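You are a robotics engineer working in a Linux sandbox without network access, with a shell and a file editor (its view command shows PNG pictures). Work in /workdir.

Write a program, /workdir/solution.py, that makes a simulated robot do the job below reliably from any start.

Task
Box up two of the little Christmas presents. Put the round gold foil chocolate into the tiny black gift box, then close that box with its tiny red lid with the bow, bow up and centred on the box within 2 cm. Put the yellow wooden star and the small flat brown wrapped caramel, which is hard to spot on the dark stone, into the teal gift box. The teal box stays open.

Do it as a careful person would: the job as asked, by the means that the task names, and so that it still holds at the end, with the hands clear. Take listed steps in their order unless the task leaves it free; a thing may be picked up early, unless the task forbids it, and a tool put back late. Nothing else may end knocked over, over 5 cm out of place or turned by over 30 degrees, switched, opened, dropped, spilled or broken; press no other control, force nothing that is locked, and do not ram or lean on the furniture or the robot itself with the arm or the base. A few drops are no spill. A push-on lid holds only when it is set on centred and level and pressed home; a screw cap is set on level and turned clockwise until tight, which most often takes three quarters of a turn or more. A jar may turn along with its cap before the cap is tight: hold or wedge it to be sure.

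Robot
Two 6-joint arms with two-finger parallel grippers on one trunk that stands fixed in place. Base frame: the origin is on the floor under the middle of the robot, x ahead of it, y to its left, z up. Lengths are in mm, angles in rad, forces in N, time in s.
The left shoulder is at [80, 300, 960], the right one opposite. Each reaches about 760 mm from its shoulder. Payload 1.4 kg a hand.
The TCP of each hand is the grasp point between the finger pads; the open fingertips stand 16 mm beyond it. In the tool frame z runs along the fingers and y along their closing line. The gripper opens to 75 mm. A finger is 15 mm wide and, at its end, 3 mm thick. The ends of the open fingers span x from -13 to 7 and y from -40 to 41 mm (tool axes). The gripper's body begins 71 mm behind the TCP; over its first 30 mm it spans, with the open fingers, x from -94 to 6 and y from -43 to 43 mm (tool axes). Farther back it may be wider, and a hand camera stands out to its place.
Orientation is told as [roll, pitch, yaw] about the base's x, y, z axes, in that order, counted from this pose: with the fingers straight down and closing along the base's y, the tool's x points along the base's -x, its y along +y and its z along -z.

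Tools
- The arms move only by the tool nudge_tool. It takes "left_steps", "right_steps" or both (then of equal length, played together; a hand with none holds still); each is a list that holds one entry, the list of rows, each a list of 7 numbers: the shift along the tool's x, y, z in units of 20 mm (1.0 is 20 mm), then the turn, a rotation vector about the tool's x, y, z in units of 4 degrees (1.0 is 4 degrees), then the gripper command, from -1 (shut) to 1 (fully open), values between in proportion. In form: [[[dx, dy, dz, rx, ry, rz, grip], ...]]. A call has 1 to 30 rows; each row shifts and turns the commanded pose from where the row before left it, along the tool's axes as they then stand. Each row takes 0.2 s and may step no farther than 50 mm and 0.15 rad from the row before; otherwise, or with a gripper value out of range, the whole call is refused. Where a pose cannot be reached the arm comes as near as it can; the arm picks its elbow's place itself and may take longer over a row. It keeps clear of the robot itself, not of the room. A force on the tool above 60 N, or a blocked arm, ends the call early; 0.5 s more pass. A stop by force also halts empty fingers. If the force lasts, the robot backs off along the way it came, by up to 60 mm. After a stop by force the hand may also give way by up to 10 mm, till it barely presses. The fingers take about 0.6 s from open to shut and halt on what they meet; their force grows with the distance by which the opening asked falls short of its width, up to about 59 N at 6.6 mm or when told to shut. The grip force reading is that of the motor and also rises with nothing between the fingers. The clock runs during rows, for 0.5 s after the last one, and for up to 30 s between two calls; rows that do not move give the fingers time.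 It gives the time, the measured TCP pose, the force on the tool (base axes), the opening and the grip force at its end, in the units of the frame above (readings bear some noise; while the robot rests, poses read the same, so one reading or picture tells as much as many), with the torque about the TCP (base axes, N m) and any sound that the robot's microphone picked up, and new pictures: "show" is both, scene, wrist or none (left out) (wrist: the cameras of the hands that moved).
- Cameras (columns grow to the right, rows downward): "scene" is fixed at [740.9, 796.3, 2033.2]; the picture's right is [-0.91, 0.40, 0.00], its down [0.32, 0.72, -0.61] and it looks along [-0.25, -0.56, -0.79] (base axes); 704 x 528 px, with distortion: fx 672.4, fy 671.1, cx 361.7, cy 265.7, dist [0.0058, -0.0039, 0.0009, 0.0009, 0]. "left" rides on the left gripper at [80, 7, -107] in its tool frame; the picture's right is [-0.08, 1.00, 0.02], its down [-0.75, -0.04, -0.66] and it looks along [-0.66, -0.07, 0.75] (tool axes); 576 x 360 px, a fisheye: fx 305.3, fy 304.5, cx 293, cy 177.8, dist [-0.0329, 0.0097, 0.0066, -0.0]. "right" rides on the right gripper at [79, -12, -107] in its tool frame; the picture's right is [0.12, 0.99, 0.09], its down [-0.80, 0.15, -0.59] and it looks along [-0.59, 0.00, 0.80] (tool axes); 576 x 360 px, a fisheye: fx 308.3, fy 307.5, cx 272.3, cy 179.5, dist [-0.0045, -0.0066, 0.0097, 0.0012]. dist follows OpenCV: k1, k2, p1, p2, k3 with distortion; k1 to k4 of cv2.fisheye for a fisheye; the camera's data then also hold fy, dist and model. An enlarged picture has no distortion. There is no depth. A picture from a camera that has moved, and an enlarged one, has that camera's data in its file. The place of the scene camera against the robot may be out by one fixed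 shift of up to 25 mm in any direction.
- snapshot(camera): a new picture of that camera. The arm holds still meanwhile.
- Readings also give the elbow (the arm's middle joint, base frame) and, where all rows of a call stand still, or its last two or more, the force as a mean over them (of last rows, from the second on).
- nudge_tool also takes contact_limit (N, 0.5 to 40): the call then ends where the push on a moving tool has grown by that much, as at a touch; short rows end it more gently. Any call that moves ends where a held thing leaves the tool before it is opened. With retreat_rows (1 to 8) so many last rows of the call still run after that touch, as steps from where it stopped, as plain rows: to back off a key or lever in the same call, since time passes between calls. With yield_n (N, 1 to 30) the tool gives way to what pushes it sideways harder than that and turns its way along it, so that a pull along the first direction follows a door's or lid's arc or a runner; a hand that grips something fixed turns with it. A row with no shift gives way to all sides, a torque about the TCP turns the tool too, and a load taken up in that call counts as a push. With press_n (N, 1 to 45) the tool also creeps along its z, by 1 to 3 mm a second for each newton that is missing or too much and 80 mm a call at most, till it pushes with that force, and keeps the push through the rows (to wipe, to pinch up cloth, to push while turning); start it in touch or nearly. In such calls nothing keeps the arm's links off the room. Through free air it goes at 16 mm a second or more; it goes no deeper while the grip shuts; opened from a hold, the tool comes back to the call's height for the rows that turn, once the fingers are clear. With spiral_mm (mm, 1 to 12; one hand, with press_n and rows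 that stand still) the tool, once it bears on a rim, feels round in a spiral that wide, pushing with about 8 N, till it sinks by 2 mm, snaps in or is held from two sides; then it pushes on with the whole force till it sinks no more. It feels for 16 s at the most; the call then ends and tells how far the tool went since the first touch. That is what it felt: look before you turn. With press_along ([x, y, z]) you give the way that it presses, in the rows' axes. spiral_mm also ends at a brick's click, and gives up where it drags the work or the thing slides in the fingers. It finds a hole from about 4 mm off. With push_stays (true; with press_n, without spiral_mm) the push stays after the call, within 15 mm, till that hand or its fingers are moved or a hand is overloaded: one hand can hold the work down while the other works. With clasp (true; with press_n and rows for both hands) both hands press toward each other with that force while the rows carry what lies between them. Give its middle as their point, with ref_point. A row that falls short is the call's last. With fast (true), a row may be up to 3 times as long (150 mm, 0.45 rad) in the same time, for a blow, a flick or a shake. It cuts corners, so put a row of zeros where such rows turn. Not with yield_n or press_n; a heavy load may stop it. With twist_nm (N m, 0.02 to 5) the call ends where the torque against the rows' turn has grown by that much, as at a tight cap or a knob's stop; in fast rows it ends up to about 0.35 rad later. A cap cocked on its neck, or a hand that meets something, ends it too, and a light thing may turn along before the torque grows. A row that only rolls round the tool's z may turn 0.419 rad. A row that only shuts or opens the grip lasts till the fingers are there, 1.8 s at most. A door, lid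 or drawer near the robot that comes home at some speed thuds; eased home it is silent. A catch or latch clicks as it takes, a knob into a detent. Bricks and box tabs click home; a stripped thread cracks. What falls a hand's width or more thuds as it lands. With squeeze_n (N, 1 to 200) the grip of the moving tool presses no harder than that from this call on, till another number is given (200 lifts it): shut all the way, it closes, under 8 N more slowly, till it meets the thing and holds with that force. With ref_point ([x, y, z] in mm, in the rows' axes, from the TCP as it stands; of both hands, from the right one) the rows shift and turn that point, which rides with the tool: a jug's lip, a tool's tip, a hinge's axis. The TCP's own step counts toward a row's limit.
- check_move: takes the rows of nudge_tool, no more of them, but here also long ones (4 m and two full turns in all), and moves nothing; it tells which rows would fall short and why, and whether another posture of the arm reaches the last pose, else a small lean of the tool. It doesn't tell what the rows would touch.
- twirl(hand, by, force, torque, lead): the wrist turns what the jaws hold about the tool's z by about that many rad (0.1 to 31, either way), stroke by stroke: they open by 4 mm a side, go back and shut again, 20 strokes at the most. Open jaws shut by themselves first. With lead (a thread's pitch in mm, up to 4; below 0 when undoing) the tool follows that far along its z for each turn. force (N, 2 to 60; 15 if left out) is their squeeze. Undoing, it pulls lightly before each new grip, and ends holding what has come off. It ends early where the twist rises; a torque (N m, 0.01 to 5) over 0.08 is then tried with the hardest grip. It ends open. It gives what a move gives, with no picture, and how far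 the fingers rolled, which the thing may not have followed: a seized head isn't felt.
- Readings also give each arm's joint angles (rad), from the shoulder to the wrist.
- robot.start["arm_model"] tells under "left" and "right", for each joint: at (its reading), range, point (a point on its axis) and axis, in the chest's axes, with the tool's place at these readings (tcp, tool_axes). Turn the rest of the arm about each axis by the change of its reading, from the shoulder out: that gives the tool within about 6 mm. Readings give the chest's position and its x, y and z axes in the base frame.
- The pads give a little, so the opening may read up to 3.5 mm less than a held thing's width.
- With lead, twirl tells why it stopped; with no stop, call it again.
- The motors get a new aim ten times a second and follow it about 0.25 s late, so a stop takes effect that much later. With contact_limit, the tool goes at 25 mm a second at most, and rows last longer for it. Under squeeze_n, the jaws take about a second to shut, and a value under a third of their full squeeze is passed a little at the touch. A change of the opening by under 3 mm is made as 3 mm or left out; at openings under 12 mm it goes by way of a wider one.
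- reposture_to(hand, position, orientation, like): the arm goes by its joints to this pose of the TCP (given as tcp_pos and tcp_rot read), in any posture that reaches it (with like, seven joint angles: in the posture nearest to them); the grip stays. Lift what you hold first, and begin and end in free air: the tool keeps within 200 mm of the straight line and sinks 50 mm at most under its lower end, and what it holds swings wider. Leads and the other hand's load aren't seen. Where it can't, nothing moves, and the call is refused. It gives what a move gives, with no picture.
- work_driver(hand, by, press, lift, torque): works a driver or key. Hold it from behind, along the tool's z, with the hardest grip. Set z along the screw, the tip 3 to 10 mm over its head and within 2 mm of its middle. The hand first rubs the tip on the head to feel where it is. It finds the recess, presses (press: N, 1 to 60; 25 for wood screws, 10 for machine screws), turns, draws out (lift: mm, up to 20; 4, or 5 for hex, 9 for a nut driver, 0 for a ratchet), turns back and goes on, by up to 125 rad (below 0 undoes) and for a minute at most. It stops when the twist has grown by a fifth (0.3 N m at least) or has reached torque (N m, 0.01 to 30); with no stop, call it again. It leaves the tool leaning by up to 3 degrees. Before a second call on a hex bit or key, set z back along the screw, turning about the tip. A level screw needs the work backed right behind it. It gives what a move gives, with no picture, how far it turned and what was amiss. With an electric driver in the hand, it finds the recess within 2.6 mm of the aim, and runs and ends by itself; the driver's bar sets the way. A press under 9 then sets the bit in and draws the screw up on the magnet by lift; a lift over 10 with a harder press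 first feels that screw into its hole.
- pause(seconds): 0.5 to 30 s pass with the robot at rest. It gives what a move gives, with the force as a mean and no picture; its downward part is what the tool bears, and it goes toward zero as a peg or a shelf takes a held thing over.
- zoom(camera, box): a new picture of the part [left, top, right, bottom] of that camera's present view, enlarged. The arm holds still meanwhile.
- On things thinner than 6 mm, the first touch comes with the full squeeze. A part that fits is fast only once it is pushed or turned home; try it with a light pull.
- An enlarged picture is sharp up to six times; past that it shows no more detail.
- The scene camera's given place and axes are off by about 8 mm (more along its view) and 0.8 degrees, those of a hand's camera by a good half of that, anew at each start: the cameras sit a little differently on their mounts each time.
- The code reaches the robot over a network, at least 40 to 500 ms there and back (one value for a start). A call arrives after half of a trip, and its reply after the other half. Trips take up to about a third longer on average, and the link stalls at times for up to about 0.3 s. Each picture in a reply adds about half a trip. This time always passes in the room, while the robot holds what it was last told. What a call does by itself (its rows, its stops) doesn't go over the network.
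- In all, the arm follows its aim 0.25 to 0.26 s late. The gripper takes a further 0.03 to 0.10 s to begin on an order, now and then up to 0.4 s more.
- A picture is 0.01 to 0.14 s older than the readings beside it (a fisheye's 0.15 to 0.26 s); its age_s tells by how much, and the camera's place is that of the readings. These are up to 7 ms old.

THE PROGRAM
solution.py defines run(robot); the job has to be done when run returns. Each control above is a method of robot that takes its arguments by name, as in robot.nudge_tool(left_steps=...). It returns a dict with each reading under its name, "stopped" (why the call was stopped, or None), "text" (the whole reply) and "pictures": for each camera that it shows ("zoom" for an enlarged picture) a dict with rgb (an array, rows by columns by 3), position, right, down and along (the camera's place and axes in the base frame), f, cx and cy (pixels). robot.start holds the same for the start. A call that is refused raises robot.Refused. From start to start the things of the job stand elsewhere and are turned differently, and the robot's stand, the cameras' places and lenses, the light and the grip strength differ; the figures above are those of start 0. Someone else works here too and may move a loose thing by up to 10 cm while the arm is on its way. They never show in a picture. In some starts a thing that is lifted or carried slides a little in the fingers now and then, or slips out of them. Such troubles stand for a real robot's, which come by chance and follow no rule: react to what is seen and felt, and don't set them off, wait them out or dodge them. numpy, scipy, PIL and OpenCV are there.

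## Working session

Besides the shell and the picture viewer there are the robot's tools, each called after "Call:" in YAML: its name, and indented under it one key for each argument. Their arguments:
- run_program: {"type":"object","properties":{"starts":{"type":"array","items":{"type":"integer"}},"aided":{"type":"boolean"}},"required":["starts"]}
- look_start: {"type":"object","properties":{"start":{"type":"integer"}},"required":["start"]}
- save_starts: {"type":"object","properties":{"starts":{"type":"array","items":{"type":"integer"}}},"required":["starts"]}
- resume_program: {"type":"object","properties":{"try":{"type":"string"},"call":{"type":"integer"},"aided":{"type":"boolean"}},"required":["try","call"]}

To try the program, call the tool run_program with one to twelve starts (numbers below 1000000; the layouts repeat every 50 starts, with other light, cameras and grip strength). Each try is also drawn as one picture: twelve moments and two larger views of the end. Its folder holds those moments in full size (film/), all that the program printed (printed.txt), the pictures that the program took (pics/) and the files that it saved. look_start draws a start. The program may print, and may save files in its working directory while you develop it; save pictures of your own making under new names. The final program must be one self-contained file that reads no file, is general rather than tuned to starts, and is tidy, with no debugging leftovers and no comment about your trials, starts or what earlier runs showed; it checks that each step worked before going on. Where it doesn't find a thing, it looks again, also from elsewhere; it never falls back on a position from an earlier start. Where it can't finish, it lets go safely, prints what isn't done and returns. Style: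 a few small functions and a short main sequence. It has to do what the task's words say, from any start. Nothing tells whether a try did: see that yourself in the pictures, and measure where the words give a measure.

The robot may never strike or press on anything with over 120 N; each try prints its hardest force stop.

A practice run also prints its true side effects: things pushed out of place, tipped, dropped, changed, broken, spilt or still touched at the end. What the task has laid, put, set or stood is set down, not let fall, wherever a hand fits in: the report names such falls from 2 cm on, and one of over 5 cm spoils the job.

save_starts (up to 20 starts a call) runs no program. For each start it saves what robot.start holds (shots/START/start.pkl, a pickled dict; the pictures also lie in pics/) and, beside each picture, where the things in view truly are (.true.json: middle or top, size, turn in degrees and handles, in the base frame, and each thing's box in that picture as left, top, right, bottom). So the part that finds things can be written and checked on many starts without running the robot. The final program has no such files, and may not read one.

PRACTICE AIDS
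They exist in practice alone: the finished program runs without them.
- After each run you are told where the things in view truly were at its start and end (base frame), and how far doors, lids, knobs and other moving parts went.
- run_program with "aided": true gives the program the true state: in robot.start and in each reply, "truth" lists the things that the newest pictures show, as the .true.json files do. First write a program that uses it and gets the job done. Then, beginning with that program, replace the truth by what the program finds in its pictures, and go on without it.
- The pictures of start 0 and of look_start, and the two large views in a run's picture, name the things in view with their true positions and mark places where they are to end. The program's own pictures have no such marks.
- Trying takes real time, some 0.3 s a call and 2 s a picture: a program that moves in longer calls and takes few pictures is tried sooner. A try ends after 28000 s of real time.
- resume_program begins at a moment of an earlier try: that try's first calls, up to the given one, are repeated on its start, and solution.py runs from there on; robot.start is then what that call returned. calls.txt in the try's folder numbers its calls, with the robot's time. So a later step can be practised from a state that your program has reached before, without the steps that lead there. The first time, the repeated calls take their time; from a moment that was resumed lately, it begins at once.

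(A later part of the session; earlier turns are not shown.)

```bash
cd /workdir && cp -r dev/parts dev/parts_v089 && cat dev/build.sh && dev/build.sh && wc solution.py && sed -n 1,420p solution.py
```

```text
#!/bin/sh
# usage: dev/build.sh [trace]
cd /workdir; cat dev/parts/p*.py > solution.py; [ -n "$1" ] && cat dev/trace.py >> solution.py; python3 -m py_compile solution.py; rm -rf __pycache__
 1530  9743 82120 solution.py
"""Box up the presents: the chocolate into the black box and the lid on it, the star and the caramel into the teal box.

The scene camera finds the things by their outlines. The hands' cameras match the grain of the stone against its
picture, which tells where the soft arms truly are. A thing is moved in one grasp, or by way of a free place where
another grasp is needed, and after every move a new survey shows what is left to do.
Lengths are in mm and angles in rad; a "place" is a 4 x 4 pose, with z = 0 on the counter.
"""
from dataclasses import dataclass, replace
from functools import cached_property

import cv2
import numpy as np
from numpy.linalg import inv, norm
from scipy import ndimage
from scipy.optimize import least_squares, minimize
from scipy.spatial import ConvexHull
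from scipy.spatial.transform import Rotation

SHOULDER_OUT, UPPER_ARM, FOREARM, WRIST = 20.0, 264.0, 252.2, 74.0
WRIST_TO_TCP = np.array([44.0, 0.0, 166.3])
FINGERS_DOWN = np.diag([-1, 1, -1])                       # the tool's axes where its angles read zero
JOINT_RANGE = np.array([[-1.3, -1.0, 0.15, -1.2, -1.2, -2.04], [1.3, 1.6, 2.6, 1.75, 1.2, 2.04]])
JOINT_SPARE = np.array([0.1, 0.1, 0.12, 0.04, 0.1, 0.04])
ARM_ERRORS = np.r_[np.full(6, 0.04), np.full(3, 30.0)]    # usual offsets of the joints and of the arm's foot
FULL_GAP = 75.0
GRASP_ROOM = 15.0                                         # how much wider than a thing the fingers open
TIP_HEIGHT = 3.0                                          # least height of a hand above the counter
LEANS = np.radians([-20, -10, 0, 10, 20, 28, 35, 41, 46, 50, 52, 54])
SLANTS = [-6, -3, -2, -1, 0, 1, 2, 3, 6]                  # of the closing line, in steps of a thing's own slant
LID_OFF = 10.0                                            # how far a lid may be off the middle of its box
MOVES = 9                                                 # for each thing, at the most
STAGING_COST = 4.0                                        # for setting a thing down on the way
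FALL_COSTS = ([0, 16, 28, 47], [0, 2, 13, 47])            # for letting go that high where the hand does not fit in
DRAG_GAP, DRAG_LENGTH = 50.0, 45.0                        # for drawing a far thing nearer with one fingertip
PAD = np.array([-1.0, 0.0, 9.0])                          # the point between the pads that holds small things
PARKED = (170, 470, 100)                                  # ahead, outward and up
OUTLOOKS = [(450, 380, 0.31, 0), (470, 210, 0.38, 0), (450, 40, 0.52, 0.44)]    # ahead, outward, lean and roll
WRIST_BOX = [108, 0, 468, 360]                            # the part of a hand camera's view that is enlarged
COUNTER_HEIGHT = 910.0                                    # a first guess, which the survey corrects
MAP_CORNER, MAP_SIZE = np.array([280.0, -660.0]), np.array([630.0, 1320.0])
GRAIN_CELL = 0.7                                          # mm for each cell of the map of the stone's grain
SLIDE, SLIDE_AND_TURN = np.eye(6)[:3], np.eye(6)[[0, 1, 5]]
MM_PER_STEP = np.repeat([1, 200], 3)                      # weighs a shift and a rotation vector alike


class Setback(Exception):
    """A step did not work, or something is not where it was."""


# ---------------------------------------------------------------- geometry

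def pose(position=(0, 0, 0), axes=np.eye(3)):
    """A 4 x 4 pose, or a stack of them."""
    position, axes = np.asarray(position, float), np.asarray(axes)
    out = np.zeros(np.broadcast_shapes(position.shape[:-1], axes.shape[:-2]) + (4, 4))
    out[..., :3, :3], out[..., :3, 3], out[..., 3, 3] = axes, position, 1
    return out


def turn(axis, angle):
    """The pose turned by an angle, or by each of many, about "x", "y" or "z"."""
    angle = np.asarray(angle, float)
    axes = Rotation.from_euler(axis, angle.reshape(-1, 1)).as_matrix()
    return pose(axes=axes.reshape(angle.shape + (3, 3)))


def upright(x, y, yaw, z=0.0):
    return pose(np.stack(np.broadcast_arrays(x, y, z), -1)) @ turn("z", yaw)


def raised(place, height):
    return pose((0, 0, height)) @ place


def shrunk(place, factor):
    return pose(place[:3, 3] / factor, place[:3, :3])


def heading(place):
    return np.arctan2(place[..., 1, 0], place[..., 0, 0])


def apart(one, other):
    return norm(one[:2, 3] - other[:2, 3])


def carry(place, points):
    """Points given in a pose's frame, or in each of many, as seen from outside."""
    return np.asarray(points, float) @ np.swapaxes(place[..., :3, :3], -1, -2) + place[..., None, :3, 3]


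def shifted(place, step):
    """The pose moved by a shift and a rotation vector, both in outer axes."""
    return pose(place[:3, 3] + step[:3], Rotation.from_rotvec(step[3:]).as_matrix() @ place[:3, :3])


def step_between(start, end):
    twist = Rotation.from_matrix(end[..., :3, :3] @ np.swapaxes(start[..., :3, :3], -1, -2)).as_rotvec()
    return np.concatenate([end[..., :3, 3] - start[..., :3, 3], twist], -1)


def grid(*values):
    return np.stack(np.meshgrid(*values, indexing="ij"), -1).reshape(-1, len(values))


def tool_pose(joints):
    """Forward kinematics, from the point of the first axis at shoulder height."""
    swing, shoulder, elbow, pitch, side, roll = np.moveaxis(joints, -1, 0)
    return (turn("z", swing) @ pose((SHOULDER_OUT, 0, 0)) @ turn("y", shoulder) @ pose((0, 0, UPPER_ARM))
            @ turn("y", elbow) @ pose((0, 0, FOREARM)) @ turn("y", pitch) @ pose((0, 0, WRIST))
            @ turn("x", -side) @ turn("z", roll) @ pose(WRIST_TO_TCP))


def joint_angles(tool, least_elbow=0.0):
    """Inverse of tool_pose for one or many poses; out of reach, the arm points toward them."""
    wrist = tool[..., :3, 3] - tool[..., :3, :3] @ WRIST_TO_TCP
    swing = np.arctan2(wrist[..., 1], wrist[..., 0])
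    axes = (turn("z", -swing) @ tool)[..., :3, :3]
    slope = np.pi - np.arctan2(axes[..., 0, 2], -axes[..., 2, 2])
    out = np.hypot(wrist[..., 0], wrist[..., 1]) - SHOULDER_OUT - WRIST * np.sin(slope)
    up = wrist[..., 2] - WRIST * np.cos(slope)
    cosine = (out**2 + up**2 - UPPER_ARM**2 - FOREARM**2) / (2 * UPPER_ARM * FOREARM)
    elbow = np.arccos(np.clip(cosine, -1, np.cos(least_elbow)))
    shoulder = np.arctan2(out, up) - np.arctan2(FOREARM * np.sin(elbow), UPPER_ARM + FOREARM * np.cos(elbow))
    side = np.arcsin(np.clip(axes[..., 1, 2], -1, 1))
    roll = np.arctan2(axes[..., 1, 0], axes[..., 1, 1])
    return np.stack([swing, shoulder, elbow, slope - shoulder - elbow, side, roll], -1)


# ---------------------------------------------------------------- shapes

@dataclass(eq=False)
class Shape:
    """A thing as convex parts, with its origin under its middle."""
    name: str
    parts: list
    tint: tuple            # weights on log red, green and blue that make it stand out from its ground
    period: float = np.pi  # the least turn that leaves it looking the same
    glossy: bool = False   # shows its tint only when seen from above
    sure: float = 0.45     # the outline score from which it counts as seen
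    clear: float = 0.7     # the score and plausibility from which one camera's word for it is enough
    walls: list = None     # the solid parts of a hollow thing
    patch: "Shape" = None  # a part with a tint of its own that is easier to spot
    grips: list = ()       # x, y, heading of the hand, and the width between the pads
    slant: float = 0.0     # how far the closing line may comfortably slope
    waist: float = 8.0     # how high the fingertips may be and still hold it
    squeeze: float = 14.0
    give: float = 0.0      # how much narrower it can get under that squeeze
    slack: float = 5.0     # how far they open to let go in a box

    @cached_property
    def corners(self):
        return np.vstack(self.parts)

    @cached_property
    def radius(self):
        return norm(self.corners[:, :2], axis=1).max()

    @cached_property
    def size(self):
        return np.r_[np.ptp(self.corners[:, :2], axis=0), self.corners[:, 2].max()]

    @cached_property
    def skin(self):
        return wire(self.parts, 6)

    @cached_property
    def tinted(self):
        return [self, self.patch] if self.patch else [self]

    def squashed(self, axis, width):
        """The shape pressed together to a width along an axis."""
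        def press(shape):
            return shape and replace(shape, parts=[part @ matrix for part in shape.parts], patch=press(shape.patch))
        matrix = np.eye(3) - max(1 - width / np.ptp(self.corners @ axis), 0) * np.outer(axis, axis)
        return press(self)


def block(length, width, foot, top):
    return grid([-length / 2, length / 2], [-width / 2, width / 2], [foot, top])


def ring(along, across, height, count=16):
    angle = np.arange(count) * 2 * np.pi / count
    return np.c_[along * np.cos(angle), across * np.sin(angle), np.full(count, height)]


def repeated(part, count):
    return list(carry(turn("z", np.arange(count) * 2 * np.pi / count), part))


def open_box(name, length, width, height, wall, **looks):
    ends = repeated(block(wall, width, 0, height) + ((length - wall) / 2, 0, 0), 2)
    sides = repeated(block(length, wall, 0, height) + (0, (width - wall) / 2, 0), 2)
    return Shape(name, [block(length, width, 0, height)], walls=[block(length, width, 0, 2), *ends, *sides], **looks)


def wire(parts, spacing):
    """Points along the edges of convex parts."""
    edges = [part[[face[i - 1], face[i]]] for part in parts for face in ConvexHull(part).simplices for i in range(3)]
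    points = np.vstack([*parts, *(np.linspace(a, b, 2 + int(norm(a - b) / spacing)) for a, b in edges)])
    return points[np.unique(points // spacing, axis=0, return_index=True)[1]]


def placed(places, *but):
    """The parts of all the shapes at their places, but for some."""
    return [carry(place, part) for shape, place in places.items() if shape not in but for part in shape.parts]


def overlap(shape, place, others):
    """What share of a shape would stand where the boxes among the others do."""
    return sum(np.all(abs(carry(inv(others[box]) @ place, shape.skin)[:, :2]) < box.size[:2] / 2, 1).mean()
               for box in others if box.walls)


def finger_parts(gap):
    """Both fingers in the tool frame, section by section from the tips."""
    cuts = [grid([back, 6.5], [gap / 2 + inner, gap / 2 + outer], [z]) for z, back, inner, outer in FINGER_CUTS]
    return [np.vstack(cuts[i:i + 2]) * (1, side, 1) for i in range(len(cuts) - 1) for side in (1, -1)]


def hand_points(gap):
    """Points all over a hand in the tool frame, for one gap or for each of many."""
    return HAND + np.multiply.outer(np.asarray(gap) / 2, HAND_SPREAD)


FINGER_CUTS = [(16, -5, 0, 2.6), (-10, -30, 1.0, 9.0), (-33, -52, 2, 20), (-54, -94, 3, 30), (-75, -94, 3, 30)]
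FINGER = np.vstack([np.linspace((x0, a[3], a[0]), (x1, b[3], b[0]), 9) for a, b in zip(FINGER_CUTS, FINGER_CUTS[1:4])
                    for x0, x1 in ((6.5, 6.5), (a[1], b[1]))])
HOUSING = [grid([-100, 12], [-62, 62], [-100, -62]), grid([-130, 10], [-45, 45], [-200, -125]),
           carry(pose((89, 0, -114)) @ turn("y", -0.65), block(18, 62, -17.5, 17.5))]
HAND = np.vstack([FINGER, FINGER * (1, -1, 1), wire(HOUSING, 16)])
HAND_SPREAD = np.outer(np.repeat([1, -1, 0], [len(FINGER), len(FINGER), len(HAND) - 2 * len(FINGER)]), (0, 1, 0))

STAR_POINT = [(x, y, z) for x, y in ((0, 0), (15.3, -11.1), (38, 0), (15.3, 11.1)) for z in (0, 16)]
ON_TWO_POINTS = upright(0, 8, np.pi / 2, 31) @ turn("y", -np.pi / 2)
DOME = np.vstack([ring(r, r, z) for r, z in ((9, 0), (11.5, 4), (11.5, 9), (9, 14), (4, 17.5))])
BOW = np.vstack([ring(r, 0.75 * r, z) for r, z in ((26.2, 10.3), (29.4, 12.6), (27.7, 16.4), (19, 20.4))])
WRAPPER = np.vstack([block(90, 16, 4, 8), block(40, 26, 0, 10), block(55, 10, 0, 18)])

BLACK_BOX = open_box("black box", 48, 34, 27, 2, tint=(-4, -4, 5), clear=0.88)
TEAL_BOX = open_box("teal box", 100.5, 100.5, 62, 4, tint=(-4, 3, 1), period=np.pi / 2, sure=0.35, clear=0.58)
CHOCOLATE = Shape("chocolate", [DOME], (3, 5, -8), 0.1, clear=0.88, slant=0.19, waist=8.5,
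                  grips=[(0, 0, yaw, 23) for yaw in np.arange(24) * np.pi / 12])
LID = Shape("lid", [block(48.5, 35.5, 4.2, 7.5), BOW], (1, -6, 4), sure=0.4, patch=Shape("bow", [BOW], (5, -5, 0)),
            grips=[(0, 0, i * np.pi / 2, (44, 58)[i % 2]) for i in range(4)], slant=0.06, waist=9,
            squeeze=1.5, give=14, slack=13)
STAR = Shape("star", repeated(STAR_POINT, 5), (3, 3, -5), 0.4 * np.pi, slant=0.015, waist=9, squeeze=32,
             grips=[(-31 * np.cos(yaw), -31 * np.sin(yaw), yaw + flip, 44)
                    for yaw in np.arange(5) * 0.4 * np.pi for flip in (0, np.pi)])
STANDING_STAR = Shape("standing star", placed({STAR: ON_TWO_POINTS}), STAR.tint, sure=0.55,
                      grips=[(0, 0, 0, 16), (0, 0, np.pi, 16)])
CARAMEL = Shape("caramel", [WRAPPER], (14, -7, -10), glossy=True, sure=0.35, clear=1.1, slant=0.05,
                grips=[(0, 0, 0, 26), (0, 0, np.pi, 26)])
BOX_OF = {CHOCOLATE: BLACK_BOX, LID: BLACK_BOX, STAR: TEAL_BOX, CARAMEL: TEAL_BOX}


# ---------------------------------------------------------------- pictures

@dataclass
class View:
    """A picture without distortion. Wholly black pixels count as unseen."""
    rgb: np.ndarray
    lens: np.ndarray
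    place: np.ndarray

    @classmethod
    def of(cls, picture):
        lens = np.array([[picture["f"], 0, picture["cx"]], [0, picture["f"], picture["cy"]], [0, 0, 1]])
        axes = Rotation.from_matrix(np.c_[picture["right"], picture["down"], picture["along"]]).as_matrix()
        return cls(np.maximum(picture["rgb"], 1).astype(np.uint8), lens, pose(picture["position"], axes))

    def moved(self, step):
        return replace(self, place=shifted(self.place, np.asarray(step)))

    def seen_from(self, frame):
        return replace(self, place=frame @ self.place)

    def project(self, points):
        ahead = (np.asarray(points) - self.place[:3, 3]) @ self.place[:3, :3] @ self.lens.T
        return ahead[..., :2] / np.maximum(ahead[..., 2:], 1)

    def ground(self, pixels):
        rays = np.c_[pixels, np.ones(len(pixels))] @ inv(self.lens).T @ self.place[:3, :3].T
        return self.place[:3, 3] - rays * (self.place[2, 3] / rays[:, 2:])

    def at_height(self, place, z):
        """The place at another height that lies on the same line of sight."""
        ray = self.place[:3, 3] - place[:3, 3]
        return pose(ray * (z - place[2, 3]) / ray[2]) @ place

    def sees(self, points):
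        return ndimage.map_coordinates(self.rgb[..., 0], self.project(points).T[::-1], order=0) > 0

    def from_above(self, corner, size, cell):
        """The picture laid out on the counter, with x along rows and y down columns."""
        to_pixel = self.lens @ inv(self.place)[:3] @ [[cell, 0, corner[0]], [0, cell, corner[1]], [0, 0, 0], [0, 0, 1]]
        columns, rows = np.round(np.asarray(size) / cell).astype(int)
        plan = cv2.warpPerspective(self.rgb, to_pixel, (columns, rows), flags=cv2.INTER_LINEAR | cv2.WARP_INVERSE_MAP)
        plan[to_pixel[2, 0] * np.arange(columns) + to_pixel[2, 1] * np.arange(rows)[:, None] < -to_pixel[2, 2]] = 0
        return plan

    def around(self, point, radius, cell):
        """A small square view centred on a point, where a pixel spans `cell` mm."""
        ray = (point - self.place[:3, 3]) @ self.place[:3, :3]
        axes = Rotation.from_euler("YX", [np.arctan2(ray[0], ray[2]), -np.arcsin(ray[1] / norm(ray))]).as_matrix()
        size = int(2 * radius / cell)
        lens = np.array([[norm(ray) / cell, 0, size / 2], [0, norm(ray) / cell, size / 2], [0, 0, 1]])
        fine = int(np.clip(np.ceil(self.lens[0, 0] / lens[0, 0]), 1, 4))
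        shrink = np.array([[1, 0, (1 - fine) / 2], [0, 1, (1 - fine) / 2], [0, 0, fine]])
        rgb = cv2.warpPerspective(self.rgb, self.lens @ axes @ inv(lens) @ shrink, (size * fine,) * 2,
                                  flags=cv2.INTER_LINEAR | cv2.WARP_INVERSE_MAP).astype(np.float32)
        rgb[rgb == 0] = np.nan
        return View(cv2.resize(rgb, (size, size), interpolation=cv2.INTER_AREA), lens, self.place @ pose(axes=axes))

    def silhouette(self, parts, place):
        mask = np.zeros(self.rgb.shape[:2], np.uint8)
        for part in parts:
            corners = np.clip(self.project(carry(place, part)), -8000, 8000)
            cv2.fillConvexPoly(mask, cv2.convexHull(np.round(corners * 16).astype(np.int32)), 1, shift=4)
        return mask

    def without(self, parts, place=pose(), margin=9):
        """The view with something that stands in the way blacked out."""
        hidden = cv2.dilate(self.silhouette(parts, place), np.ones((margin, margin)))
        return replace(self, rgb=self.rgb * (1 - hidden[..., None]))


def tones(view, part, place):
    """Log red, green and blue for each square millimetre of a part; NaN around it."""
    view = view.around(carry(place, part).mean(0), norm(np.ptp(part, axis=0)) / 2 + 3, 1.0)
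    tone = np.log(cv2.GaussianBlur(view.rgb, (3, 3), 0) + 5)
    return np.where(view.silhouette([part], place)[..., None], tone, np.nan)


def colours(view, part, place):
    """Red and blue against green."""
    return tones(view, part, place) @ [[1, 0], [-1, -1], [0, 1]]


def area_of(colour, view, part, place):
    """How many square millimetres of a part show a colour."""
    alike = norm(colours(view, part, place) - colour, axis=2) < 0.2 + 0.25 * norm(colour)
    return cv2.morphologyEx(np.uint8(alike), cv2.MORPH_OPEN, np.ones((3, 3))).sum()


def changed_area(before, after, part, place):
    """How many square millimetres of a part look different in two views of one camera."""
    differs = norm(tones(after, part, place) - tones(before, part, place), axis=2) > 0.4
    return cv2.morphologyEx(np.uint8(differs), cv2.MORPH_OPEN, np.ones((5, 5))).sum()


def unchanged(before, after, shape, place):
    """How alike the edges on a thing run in two views of one camera (0 to 1), or None if too little of it shows."""
    def directions(view):
        view = view.around(carry(place, shape.corners).mean(0), norm(shape.size) / 2 + 5, 1.0)
        down, across = np.gradient(cv2.GaussianBlur(np.log(view.rgb + 8), (5, 5), 0.9), axis=(0, 1))
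        return np.sum((across + 1j * down)**2, 2)[cv2.dilate(view.silhouette(shape.parts, place), None) > 0]
    edges = np.array([directions(before), directions(after)])
    seen = np.isfinite(edges).all(0)
    one, other = edges[:, seen] / (abs(edges[:, seen]) + 0.003)
    return np.vdot(one, other).real / (norm(one) * norm(other)) if seen.mean() > 0.2 else None


def is_new(background, view, shape, place):
    """Whether a match can be the thing: what a view without it, if there is one, already shows is something else."""
    return not background or (unchanged(background, view, shape, place) or 0) < 0.55


def crinkles(view, shape, place):
    """How many times more fine detail a view shows on a thing than around it, up to about twice."""
    view = view.around(carry(place, shape.corners).mean(0), shape.radius + 20, 0.7)
    grey, inside = np.log(view.rgb.mean(2) + 6), view.silhouette(shape.parts, place)
    detail = abs(cv2.GaussianBlur(grey, (5, 5), 0.9) - cv2.GaussianBlur(grey, (9, 9), 2.2))
    outside = cv2.dilate(inside, disc(22)) > cv2.dilate(inside, disc(10))
    return min(np.nan_to_num(np.nanmedian(detail[inside > 0]) / np.nanmedian(detail[outside])), 2.2)


def sample(image, pixels):
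    return cv2.remap(image, pixels.astype(np.float32), None, cv2.INTER_LINEAR, borderValue=np.nan)


class Contrast:
    """Scores how well a shape's outline parts its own tint from the ground, near one place of a view."""

    def __init__(self, view, shape, place, leeway, reach):
        self.shape, cell = shape, reach / 2
        middle = carry(place, shape.corners).mean(0)
        self.view = view.around(middle, 1.15 * norm(shape.size) / 2 + leeway + 3 * reach, cell)
        self.tint = cv2.GaussianBlur(np.log(self.view.rgb + 5) @ np.float32(shape.tint), (5, 5), 1.1)

    def outline(self, place, count):
        silhouette = self.view.silhouette(self.shape.parts, place)
        contours, _ = cv2.findContours(silhouette, cv2.RETR_EXTERNAL, cv2.CHAIN_APPROX_NONE)
        contours = [c[:, 0] for c in contours] or [np.zeros((1, 2))]
        points = np.vstack(contours)
        along = np.vstack([np.roll(c, -3, 0) - np.roll(c, 3, 0) for c in contours])
        inward = along[:, ::-1] * (1, -1) / (norm(along, axis=1, keepdims=True) + 1e-6)
        every = max(1, len(points) // count)
        return points[::every], inward[::every]

    def score(self, place, shifts=np.zeros((1, 2)), count=1000):
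        """From 0 (nothing there) toward 1, for each shift of the outline in pixels."""
        points, inward = self.outline(place, count)
        points = points + shifts[:, None]
        rise = sample(self.tint, points + 2 * inward) - sample(self.tint, points - 2 * inward)
        seen = np.isfinite(rise).sum(1)
        return np.nansum(rise / (1 + abs(rise)), 1) / np.maximum(seen, 0.6 * len(inward))


def showing(views, shape, place):
    """How clearly the views show a shape at a place."""
    return np.mean([Contrast(view, part, place, 0, 1.5).score(place) for view in views for part in shape.tinted])


def colour_of(views, shape, place):
    """A thing's colour in the first view in which nothing hides it, or else in the last one."""
    core = shape.corners * (0.5, 0.5, 1)
    free = (view for view in views
            if view.sees(carry(place, core)).mean() > 0.5 and showing([view], shape, place) > 0.7 * shape.sure)
```

```bash
cd /workdir && sed -n 420,860p solution.py
```

```text
            if view.sees(carry(place, core)).mean() > 0.5 and showing([view], shape, place) > 0.7 * shape.sure)
    return np.nanmedian(colours(next(free, views[-1]), core, place), (0, 1))


def fit(views, shape, place, ways=SLIDE_AND_TURN, reaches=(3.0, 1.2, 0.5), leash=np.inf):
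    """Refine a pose along some ways, each a shift and a rotation vector. Returns it with its score."""
    ways, start = np.asarray(ways) * np.repeat([1, 2 / norm(shape.size)], 3), place[:3, 3]

    def misfit(x):
        moved = shifted(place, x @ ways)
        return (norm(moved[:3, 3] - start) / leash)**2 - np.mean([judge.score(moved) for judge in judges])
    for reach in reaches:
        judges = [Contrast(view, part, place, 3 * reach, reach) for view in views for part in shape.tinted]
        simplex = np.vstack([np.zeros(len(ways)), reach * np.eye(len(ways))])
        best = minimize(misfit, simplex[0], method="Nelder-Mead",
                        options=dict(initial_simplex=simplex, xatol=0.1 * reach, fatol=0.01))
        place = shifted(place, best.x @ ways)
    return place, showing(views, shape, place)


def search(view, shape, spots, keep=5):
    """The best places and scores for a shape standing at any of the spots (x, y), best first."""
    if not len(spots):
        return []
    tile = 0.1 * norm(view.place[:3, 3] - np.r_[spots.mean(0), 0])
    tiles = np.floor((spots - spots.min(0)) / tile) @ (1, 1000)
    yaws = np.linspace(0, shape.period, int(np.ceil(shape.period * shape.radius / 6)), endpoint=False)
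    rough = []
    for key in np.unique(tiles):
        group = np.c_[spots[tiles == key], np.full(np.sum(tiles == key), shape.size[2] / 2)]
        middle = group.mean(0)
        judge = Contrast(view, shape.patch or shape, upright(*middle[:2], 0), tile, 3.0)
        shifts = judge.view.project(group) - judge.view.project(middle)
        scores = np.array([judge.score(upright(*middle[:2], yaw), shifts, 30) for yaw in yaws])
        yaw, spot = np.unravel_index(scores.argmax(), scores.shape)
        rough.append((upright(*group[spot, :2], yaws[yaw]), scores.max()))
    rough.sort(key=lambda found: -found[1])
    return sorted((fit([view], shape, place) for place, _ in rough[:keep]), key=lambda found: -found[1])


# ---------------------------------------------------------------- the counter

def grain(view, corner, size):
    """The stone's fine speckle seen from above, at even strength; 0 where unseen."""
    plan = view.from_above(corner, size, GRAIN_CELL)
    grey = np.log(plan.mean(2, dtype=np.float32) + 6)
    speckle = cv2.GaussianBlur(grey, (0, 0), 1.0) - cv2.GaussianBlur(grey, (0, 0), 3.5)
    speckle /= np.sqrt(cv2.GaussianBlur(speckle**2, (0, 0), 5)) + 0.004
    return speckle * cv2.erode(plan.all(2).astype(np.uint8), np.ones((13, 13)))


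def match_grain(view, stone, leeway, patch=48, span=432):
    """Rows of x, y where the view puts a patch of stone and x, y where the map has it."""
    start = ((view.place[:2, 3] + 130 * view.place[:2, 2] - MAP_CORNER) / GRAIN_CELL).astype(int) - span // 2
    seen = grain(view, MAP_CORNER + start * GRAIN_CELL, [span * GRAIN_CELL] * 2)
    known = cv2.warpAffine(stone, np.c_[np.eye(2), leeway - start], (span + 2 * leeway,) * 2)
    pairs = []
    for i, j in grid(*[np.arange(0, span - patch + 1, patch // 2)] * 2):
        piece, wide = seen[j:j + patch, i:i + patch], patch + 2 * leeway
        if np.mean(piece != 0) < 0.75:
            continue
        likeness = cv2.matchTemplate(known[j:j + wide, i:i + wide], piece, cv2.TM_CCORR) / patch**2
        _, peak, _, (x, y) = cv2.minMaxLoc(likeness)
        if peak > 0.12 and 0 < min(x, y) and max(x, y) < 2 * leeway:
            before, after = likeness[[y, y - 1], [x - 1, x]], likeness[[y, y + 1], [x + 1, x]]
            shift = np.array([x, y]) - leeway + (before - after) / (2 * (before + after) - 4 * peak)
            middle = MAP_CORNER + (start + (i, j) + (patch - 1) / 2) * GRAIN_CELL
            pairs.append([*middle, *(middle + shift * GRAIN_CELL)])
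    return np.reshape(pairs, (-1, 4))


def register(view, stone, leeways, doubt):
    """Find a hand camera's place from the grain. Returns the view, points and their pixels, or None."""
    guess, spread = view, doubt / MM_PER_STEP
    for leeway in leeways:
        pairs = match_grain(view, stone, leeway)
        if len(pairs) >= 8:
            model = cv2.estimateAffine2D if leeway > 20 else cv2.findHomography
            _, agree = model(pairs[:, :2].copy(), pairs[:, 2:].copy(), method=cv2.RANSAC,
                             ransacReprojThreshold=0.7 + leeway / 30, maxIters=20000)
            pairs = pairs[agree.ravel() > 0]
        if len(pairs) < 8:
            return None
        pixels, points = view.project(np.insert(pairs[:, :2], 2, 0, 1)), np.insert(pairs[:, 2:], 2, 0, 1)

        def misfit(step):
            return np.r_[(guess.moved(step).project(points) - pixels).ravel(), step / spread]
        view = guess.moved(least_squares(misfit, np.zeros(6), loss="soft_l1", x_scale=spread).x)
    return (view, points, pixels) if len(points) >= 14 else None


def disc(radius):
    return cv2.getStructuringElement(cv2.MORPH_ELLIPSE, (2 * int(radius) + 1,) * 2)


def on_map(layer, points):
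    """The values of a map, one cell to the millimetre, under some points."""
    cells = np.clip(points[..., :2] - MAP_CORNER + 0.5, 0, MAP_SIZE - 1).astype(np.int32)
    return layer[cells[..., 1], cells[..., 0]]


def bare_stone(view, matched):
    """A map of the empty counter: the areas between clear edges that lie in its middle or hold matched grain."""
    plan = replace(view, rgb=cv2.blur(view.rgb, (3, 3))).from_above(MAP_CORNER, MAP_SIZE, 1)
    tone = cv2.GaussianBlur(np.log(cv2.medianBlur(plan, 7) + np.float32(20)), (0, 0), 1)
    slope = cv2.morphologyEx(3 * tone - 2 * tone.mean(2, keepdims=True), cv2.MORPH_GRADIENT, disc(2)).max(2)
    count, edges, stats, _ = cv2.connectedComponentsWithStats(np.uint8(slope > 0.14))
    clear = (ndimage.maximum(slope, edges, range(count)) > 0.28) & (stats[:, cv2.CC_STAT_AREA] > 120)
    count, areas = cv2.connectedComponents(cv2.erode(np.uint8(~clear[edges] & plan.all(2)), disc(5)))
    shares = np.bincount(on_map(areas, grid(range(520, 720, 4), range(-200, 200, 4))), minlength=count + 1)
    kept = np.bincount(on_map(areas, matched), minlength=count + 1) > 12
    kept[[0, 1 + shares[1:].argmax()]] = False, True
    return cv2.dilate(np.uint8(kept[areas]), disc(5))


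class Counter:
    """The scene camera's picture of the counter. Its top is the plane z = 0 of all places."""

    def __init__(self, robot):
        self.robot, self.matched = robot, np.zeros((0, 3))
        self.misses = []    # places at which a hand has come up empty
        camera = View.of(robot.start["pictures"]["scene"])
        self.view = View(camera.rgb.repeat(4, 0).repeat(4, 1), np.diag([4, 4, 1]) @ camera.lens,
                         raised(camera.place, -COUNTER_HEIGHT))
        self.photograph()

    def photograph(self):
        """Piece a sharp picture of the working area together from enlarged tiles."""
        rgb = np.zeros_like(self.view.rgb)
        tile = np.array(rgb.shape[1::-1]) // 16
        area = self.view.project(grid(np.arange(330, 830, 10), np.arange(-560, 541, 10), [0]))
        for corner in grid(range(4), range(4)):
            if np.all(area // (4 * tile) == corner, 1).sum() > 15:
                box = np.r_[corner * tile, (corner + 1) * tile].tolist()
                part = View.of(self.robot.zoom(camera="scene", box=box)["pictures"]["zoom"])
                to_whole = self.view.lens @ inv(part.lens) @ [[1, 0, -2], [0, 1, -2], [0, 0, 1]]
                cv2.warpAffine(cv2.copyMakeBorder(part.rgb, 2, 2, 2, 2, cv2.BORDER_REPLICATE), to_whole[:2],
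                               rgb.shape[1::-1], rgb, cv2.INTER_LINEAR, cv2.BORDER_TRANSPARENT)
        self.adopt(replace(self.view, rgb=rgb))

    def close_up(self, points):
        """A new enlarged view of the surroundings of some points."""
        half = np.array([88, 66])
        middle = np.clip(self.view.project(points).mean(0) // 4, half, np.array(self.view.rgb.shape[1::-1]) // 4 - half)
        picture = self.robot.zoom(camera="scene", box=np.r_[middle - half, middle + half].astype(int).tolist())
        return replace(View.of(picture["pictures"]["zoom"]), place=self.view.place)

    def adopt(self, view):
        self.view, self.stone, self.bare = view, grain(view, MAP_CORNER, MAP_SIZE), bare_stone(view, self.matched)

    def front(self):
        """How far ahead the counter begins."""
        return MAP_CORNER[0] + np.percentile(self.bare[460:860].argmax(1), 20)

    def extend(self, view):
        """Add the grain that a hand's camera sees nearby and the scene camera does not."""
        below = np.int32((view.place[:2, 3] - MAP_CORNER) / GRAIN_CELL)
        near = cv2.circle(np.zeros_like(self.stone), below, 420, 1, -1)
        self.stone = np.where(self.stone == 0, near * grain(view, MAP_CORNER, MAP_SIZE), self.stone)

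    def track(self, view):
        """Register a hand's camera whose place is roughly known."""
        return register(view, self.stone, (16, 5), 2) or register(view, self.stone, (50, 14, 5), 3)

    def recognise(self, view):
        """Register a hand's camera that may be far off, by trying many tilts of it."""
        best, most = None, 28
        for tilt in sorted(grid([0, 1, -1, 2, -2], [0, 1, -1], [0, 1.5, -1.5]), key=norm):
            fix = register(view.moved(np.r_[0, 0, 0, 0.07 * view.place[:3, :3] @ tilt]), self.stone, (80, 14, 5), 25)
            if fix and len(fix[1]) > most:
                best, most = fix, len(fix[1])
            if most > 60:
                break
        return best

    def level(self, fixes):
        """Correct the scene camera's tilt, so that it lays the grain out as the hands' registered views do."""
        middle = pose((550, 0, 0))

        def tilted(angles):
            return self.view.seen_from(middle @ turn("x", angles[0]) @ turn("y", angles[1]) @ inv(middle))

        def misfit(x):
            gaps = [view.moved(step).ground(pixels) - tilted(x).ground(self.view.project(points))
                    for (view, points, pixels), step in zip(fixes, x[2:].reshape(-1, 6))]
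            return np.r_[np.vstack(gaps).ravel(), 5 * x[:2]]
        best = least_squares(misfit, np.zeros(2 + 6 * len(fixes)), loss="soft_l1", f_scale=0.15, x_scale="jac")
        self.matched = np.vstack([points for _, points, _ in fixes])
        self.adopt(tilted(best.x))

    def islands(self, shape):
        """The spots where something of about this shape's size stands, with bare stone around it."""
        rim = disc(shape.radius + 22) - np.pad(disc(shape.radius + 14), 8)
        around = cv2.filter2D(np.float32(self.bare), -1, rim / rim.sum(), borderType=cv2.BORDER_CONSTANT)
        spots = grid(range(340, 830, 3), range(-560, 560, 3), [shape.size[2] / 2])
        top = cv2.fillConvexPoly(0 * self.bare, cv2.convexHull(cv2.findNonZero(self.bare)), 1)
        spots = spots[on_map(top, spots) > 0]
        seen = self.view.ground(self.view.project(spots))
        return spots[(on_map(cv2.dilate(self.bare, disc(5)), seen) == 0) & (on_map(around, seen) > 0.2), :2]

    def standing_alone(self, shape, place):
        """What share of a thing's outline borders on bare stone."""
        judge = Contrast(self.view, shape, place, 10, 3.0)
        points, inward = judge.outline(place, 60)
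        outside, inside = (on_map(self.bare, judge.view.ground(points + way * inward)) for way in (-7, 2))
        return np.mean(outside > inside)

    def misses_at(self, place):
        return sum(apart(place, miss) < 25 for miss in self.misses)

    def plausibility(self, view, shape, place, others):
        """What speaks for a thing's place besides its outline."""
        return (0.4 * self.standing_alone(shape, place) + 0.15 * shape.glossy * crinkles(view, shape, place)
                - overlap(shape, place, others) - 0.1 * self.misses_at(place))

    def shows_clearly(self, shape, place, others):
        view = self.view.without(placed(others), margin=3)
        return showing([view], shape, place) + self.plausibility(view, shape, place, others) > shape.clear

    def find(self, shape, others, last=None, background=None):
        """The likeliest place of a thing on the counter, or None. Hidden by the others, it stays at its last place."""
        view, spots = self.view.without(placed(others), margin=3), self.islands(shape)

        def merit(found):
            place, score = found
            return score + self.plausibility(view, shape, place, others)
        if last is not None and view.sees(carry(last, shape.skin)).mean() < 0.8:
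            place, score = fit([view], shape, view.at_height(last, 0), SLIDE[:2], leash=20)
            return place if score > shape.sure + 0.15 else view.at_height(last, 0)
        spots = spots[view.sees(np.insert(spots, 2, shape.size[2] / 2, 1))]
        seen = [(place, score) for place, score in search(view, shape, spots, 20 if shape.glossy else 7)
                if score > shape.sure and is_new(background, view, shape, place)]
        if last is not None:
            again = fit([view], shape, view.at_height(last, 0))
            seen += [again] if again[1] > 0.7 * shape.sure else []
        if seen and shape.glossy:    # a glint can hide one of its ends
            best = max(seen, key=merit)[0]
            slid = [fit([view], shape, best @ pose((along, 0, 0)), leash=30) for along in (-20, 20)]
            seen += [(place, score - 0.06) for place, score in slid]
        return max(seen, key=merit)[0] if seen else None

    def best_sighting(self, views, shape, spots, others, background):
        """The place that this view or one of the hands' shows clearly and another bears out best, or None."""
        views = [view.without(placed(others)) for view in (self.view, *views)]

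        def merit(found):
            view, place, score = found
            skin = carry(place, shape.skin)
            hidden = np.mean(self.view.sees(skin) > views[0].sees(skin))
            support = [fit([other], shape, place, reaches=(3.0, 1.2), leash=15)[1]
                       for other in views if other is not view and other.sees(place[None, :3, 3])[0]]
            return score + 0.5 * max(support, default=0) + 0.4 * hidden + self.plausibility(view, shape, place, others)
        seen = [(view, place, score) for view in views
                for place, score in search(view, shape, spots[view.sees(spots), :2])
                if score > shape.sure + 0.05 and is_new(background, views[0], shape, place)]
        if not seen:
            return None
        best = max(seen, key=merit)[1]
        refined, score = fit(views[:1], shape, best, leash=60)    # a hand's camera may be some millimetres off
        return refined if score > shape.sure + 0.05 else best

    def clutter(self, places):
        """A map of how high the things that are no part of the job can be, judged by their outlines."""
        view = self.view.without([carry(place, shape.corners) for shape, place in places.items()], margin=45)
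        front = ndimage.minimum_filter1d(np.where(self.bare.any(1), self.bare.argmax(1), MAP_SIZE[0]), 121)
        covered = np.uint8((self.bare == 0) & (np.arange(MAP_SIZE[0]) > front[:, None] + 15))
        unknown = covered * view.from_above(MAP_CORNER, MAP_SIZE, 1).all(2)
        heights = np.float32(18) * cv2.morphologyEx(unknown, cv2.MORPH_OPEN, disc(6))
        column = cv2.morphologyEx(unknown, cv2.MORPH_OPEN, disc(25))
        for height in range(10, 190, 10):
            spread = view.place[2, 3] / (view.place[2, 3] - height)
            shadow = np.c_[spread * np.eye(2), (1 - spread) * (view.place[:2, 3] - MAP_CORNER)]
            column &= cv2.warpAffine(covered, shadow, covered.shape[::-1], flags=cv2.WARP_INVERSE_MAP, borderValue=1)
            heights[column > 0] = height + 10
        return heights


# ---------------------------------------------------------------- the hands

class Hand:
    """One arm. It learns from its camera where its fingers truly are."""

    def __init__(self, robot, name):
        self.robot, self.name, self.side = robot, name, 1 if name == "left" else -1
        self.base = pose((60, 300 * self.side, 960 - COUNTER_HEIGHT))
        self.errors, self.fixes, self.mount = np.zeros(9), [], pose()
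        self.opening = FULL_GAP
        self.load, self.hold, self.width = None, pose(), 0.0    # what it carries, where, and how wide unsqueezed
        self.read(robot.start)
        self.aim = self.joints

    def read(self, reply):
        axes = Rotation.from_euler("xyz", reply[self.name + "_tcp_rot"]).as_matrix() @ FINGERS_DOWN
        self.reading = pose(reply[self.name + "_tcp_pos"], axes)
        self.joints = joint_angles(inv(self.base) @ raised(self.reading, -COUNTER_HEIGHT))
        self.gap, self.motors = reply[self.name + "_finger_gap"], reply[self.name + "_joint angles"]

    def place_at(self, joints, errors=None):
        errors = self.errors if errors is None else errors
        return pose(errors[6:]) @ self.base @ tool_pose(joints + errors[:6])

    def joints_for(self, place):
        tool = inv(pose(self.errors[6:]) @ self.base) @ place
        return joint_angles(tool, JOINT_RANGE[0, 2] + self.errors[2]) - self.errors[:6]

    @property
    def place(self):
        return self.place_at(self.joints)

    def bearing(self, point):
        return np.arctan2(point[1] - self.base[1, 3], point[0] - self.base[0, 3])

    def posture(self, x, outward, z, lean=0.0, roll=0.0):
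        """Joint angles for a place on this arm's side, with the fingers leaning away from the arm."""
        y = outward * self.side
        place = upright(x, y, self.bearing((x, y)), z)
        return self.joints_for(place @ turn("y", np.pi - lean) @ turn("z", roll * self.side))

    def lifted(self, joints, height):
        """The same posture, swung up about the shoulder until the fingers are that much higher."""
        reach = norm(tool_pose(joints)[..., :2, 3], axis=-1) - SHOULDER_OUT
        return joints - np.multiply.outer(height / reach, np.eye(6)[1])

    def above(self, place, height):
        joints = self.joints_for(place)
        return self.place_at(self.lifted(joints, height)) @ inv(self.place_at(joints)) @ place

    def strain(self, places):
        """A cost for nearing the joints' limits at some places; infinite beyond them."""
        joints = self.joints_for(places)
        room = np.minimum(joints - JOINT_RANGE[0], JOINT_RANGE[1] - joints) - JOINT_SPARE
        return np.where(room.min(-1) > 0, np.maximum(1 - room / 0.3, 0)**2 @ (3, 3, 6, 3, 3, 3), np.inf)

    def send(self, aims, **options):
        """Move the aim through joint angles, one row for each."""
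        while len(aims):
            batch = aims[:30]
            tools = tool_pose(np.vstack([self.aim, batch]))
            rows = [[*step[:3] / 20, *np.degrees(step[3:]) / 4, 2 * self.opening / FULL_GAP - 1]
                    for step in step_between(pose(), inv(tools[:-1]) @ tools[1:])]
            reply = self.robot.nudge_tool(**{self.name + "_steps": [np.array(rows).tolist()]}, **options)
            self.read(reply)
            behind = norm((tool_pose(batch[-1]) - tool_pose(self.joints))[:3, 3])
            stop = reply["stopped"] or ("it falls short" if behind > 60 else None)
            done = 1 + norm(batch - self.joints, axis=1).argmin() if stop else len(batch)
            self.aim, aims = self.joints if stop else batch[-1], aims[done:]
            if stop and "left the tool" not in stop:    # also told when a thing only settles, so the camera decides
                self.renew_aim()
                raise Setback(f"the {self.name} arm stopped: {stop}")

    def follow(self, path, stride=30):
        """Go through a list of joint angles, by about `stride` mm a row at most."""
        aims = [self.aim]
        for joints in np.clip(path, *JOINT_RANGE):
            course = tool_pose(np.linspace(aims[-1], joints, 11))
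            steps = step_between(course[:-1], course[1:]) * np.repeat([1, 290], 3)
            length = 10 * norm(steps.reshape(-1, 3), axis=1).max()
            aims += list(np.linspace(aims[-1], joints, 2 + int(length / stride))[1:])
        self.send(np.array(aims[1:] + aims[-1:]))

    def steer(self, goal):
        """Move the aim by as much as the fingers are off a place nearby."""
        swung = self.above(self.place, goal[2, 3] - self.place[2, 3])
        if norm(step_between(swung, goal)[3:]) < 0.02:
            goal = pose(goal[:3, 3], swung[:3, :3])
        self.follow([self.joints_for(shifted(self.place_at(self.aim), step_between(self.place, goal)))], stride=7)

    def renew_aim(self):
        """Tell the arm its aim outright, since a stop or a row that fell short leaves it with another one."""
        reading = raised(self.base @ tool_pose(self.aim), COUNTER_HEIGHT)
        angles = Rotation.from_matrix(reading[:3, :3] @ FINGERS_DOWN).as_euler("xyz")
        self.read(self.robot.reposture_to(hand=self.name, position=reading[:3, 3].tolist(), orientation=angles.tolist(),
                                          like=list(self.motors)))

    def grip(self, opening, **options):
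        self.opening = min(opening, FULL_GAP)
        self.send(self.aim[None], **options)

    def let_go(self, room):
        self.grip(max(self.gap, self.width) + room)

    def glance(self):
        """The hand camera's view, placed in the tool frame."""
        view = View.of(self.robot.zoom(camera=self.name, box=WRIST_BOX)["pictures"]["zoom"])
        return view.seen_from(self.mount @ inv(self.reading))

    def find_fingers(self):
        """Correct the camera's place on its bracket by where it sees the open fingers against several backgrounds."""
        shifts = np.zeros((5, 3))
        for shift, roll in zip(shifts, np.linspace(-0.7, 0, 5)):
            self.follow([self.posture(*PARKED, roll=roll)])
            glance = self.glance()
            for _ in range(3):
                shift += mount_error(glance.seen_from(pose(shift)), self.gap)
        likely = shifts[norm(shifts, axis=1) < 22]
        self.mount = pose(np.median(likely, 0)) if len(likely) else pose()

    def learn(self, joints, place):
        """Refit the arm's errors to the places found so far, trusting the newest most."""
        self.fixes = [fix for fix in self.fixes if norm(fix[0] - joints) > 0.12] + [(joints, place)]
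        angles, places = map(np.array, zip(*self.fixes))
        doubt = np.r_[2 + norm(angles[:-1] - joints, axis=1), 0.15]

        def misfit(errors):
            steps = step_between(self.place_at(angles, errors), places)
            return np.r_[(steps * MM_PER_STEP / doubt[:, None]).ravel(), errors / ARM_ERRORS]
        self.errors = least_squares(misfit, self.errors, x_scale=ARM_ERRORS).x


def mount_error(view, gap):
    """The shift of a hand's camera that puts its lines of sight through both dark fingertips."""
    rows, offsets = [], []
    for tip in grid([-3], [-gap / 2 - 1, gap / 2 + 1], [16]):
        wide, narrow = view.around(tip, 24, 0.125), view.around(tip, 9, 0.125)
        drawn = cv2.GaussianBlur(np.float32(narrow.silhouette(finger_parts(gap), pose())), (0, 0), 3)
        likeness = cv2.matchTemplate(np.nan_to_num(wide.rgb.sum(2)), drawn, cv2.TM_CCOEFF_NORMED)
        ray = wide.place[:3, :3] @ inv(wide.lens) @ np.r_[cv2.minMaxLoc(likeness)[2] + narrow.lens[:2, 2], 1]
        rows.append(np.cross(np.eye(3), ray))
        offsets.append(rows[-1] @ (tip - view.place[:3, 3]))
    return np.linalg.lstsq(np.vstack(rows), np.concatenate(offsets), rcond=None)[0]


def oversize(fixes):
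    """By what factor the places found for the hands are too far apart for the arms' joint angles."""
    spread = np.r_[0.03, 0.02, ARM_ERRORS[:6], ARM_ERRORS]

    def misfit(x):
        errors = {"left": np.r_[x[2:8], x[14:]], "right": x[8:]}
        steps = [step_between(turn("z", x[1]) @ hand.place_at(joints, errors[hand.name]), shrunk(place, 1 + x[0]))
                 for hand, joints, place in fixes]
        return np.r_[np.ravel(steps * MM_PER_STEP), x / spread]
    return 1 + least_squares(misfit, np.zeros(len(spread)), x_scale=spread).x[0]


# ---------------------------------------------------------------- planning

class Terrain:
    """Maps of the heights on the counter, widened by safety margins."""

    def __init__(self, clutter, places, box=None):
        layers = {shape: self.draw(shape, place, clutter.shape) for shape, place in places.items()}
```

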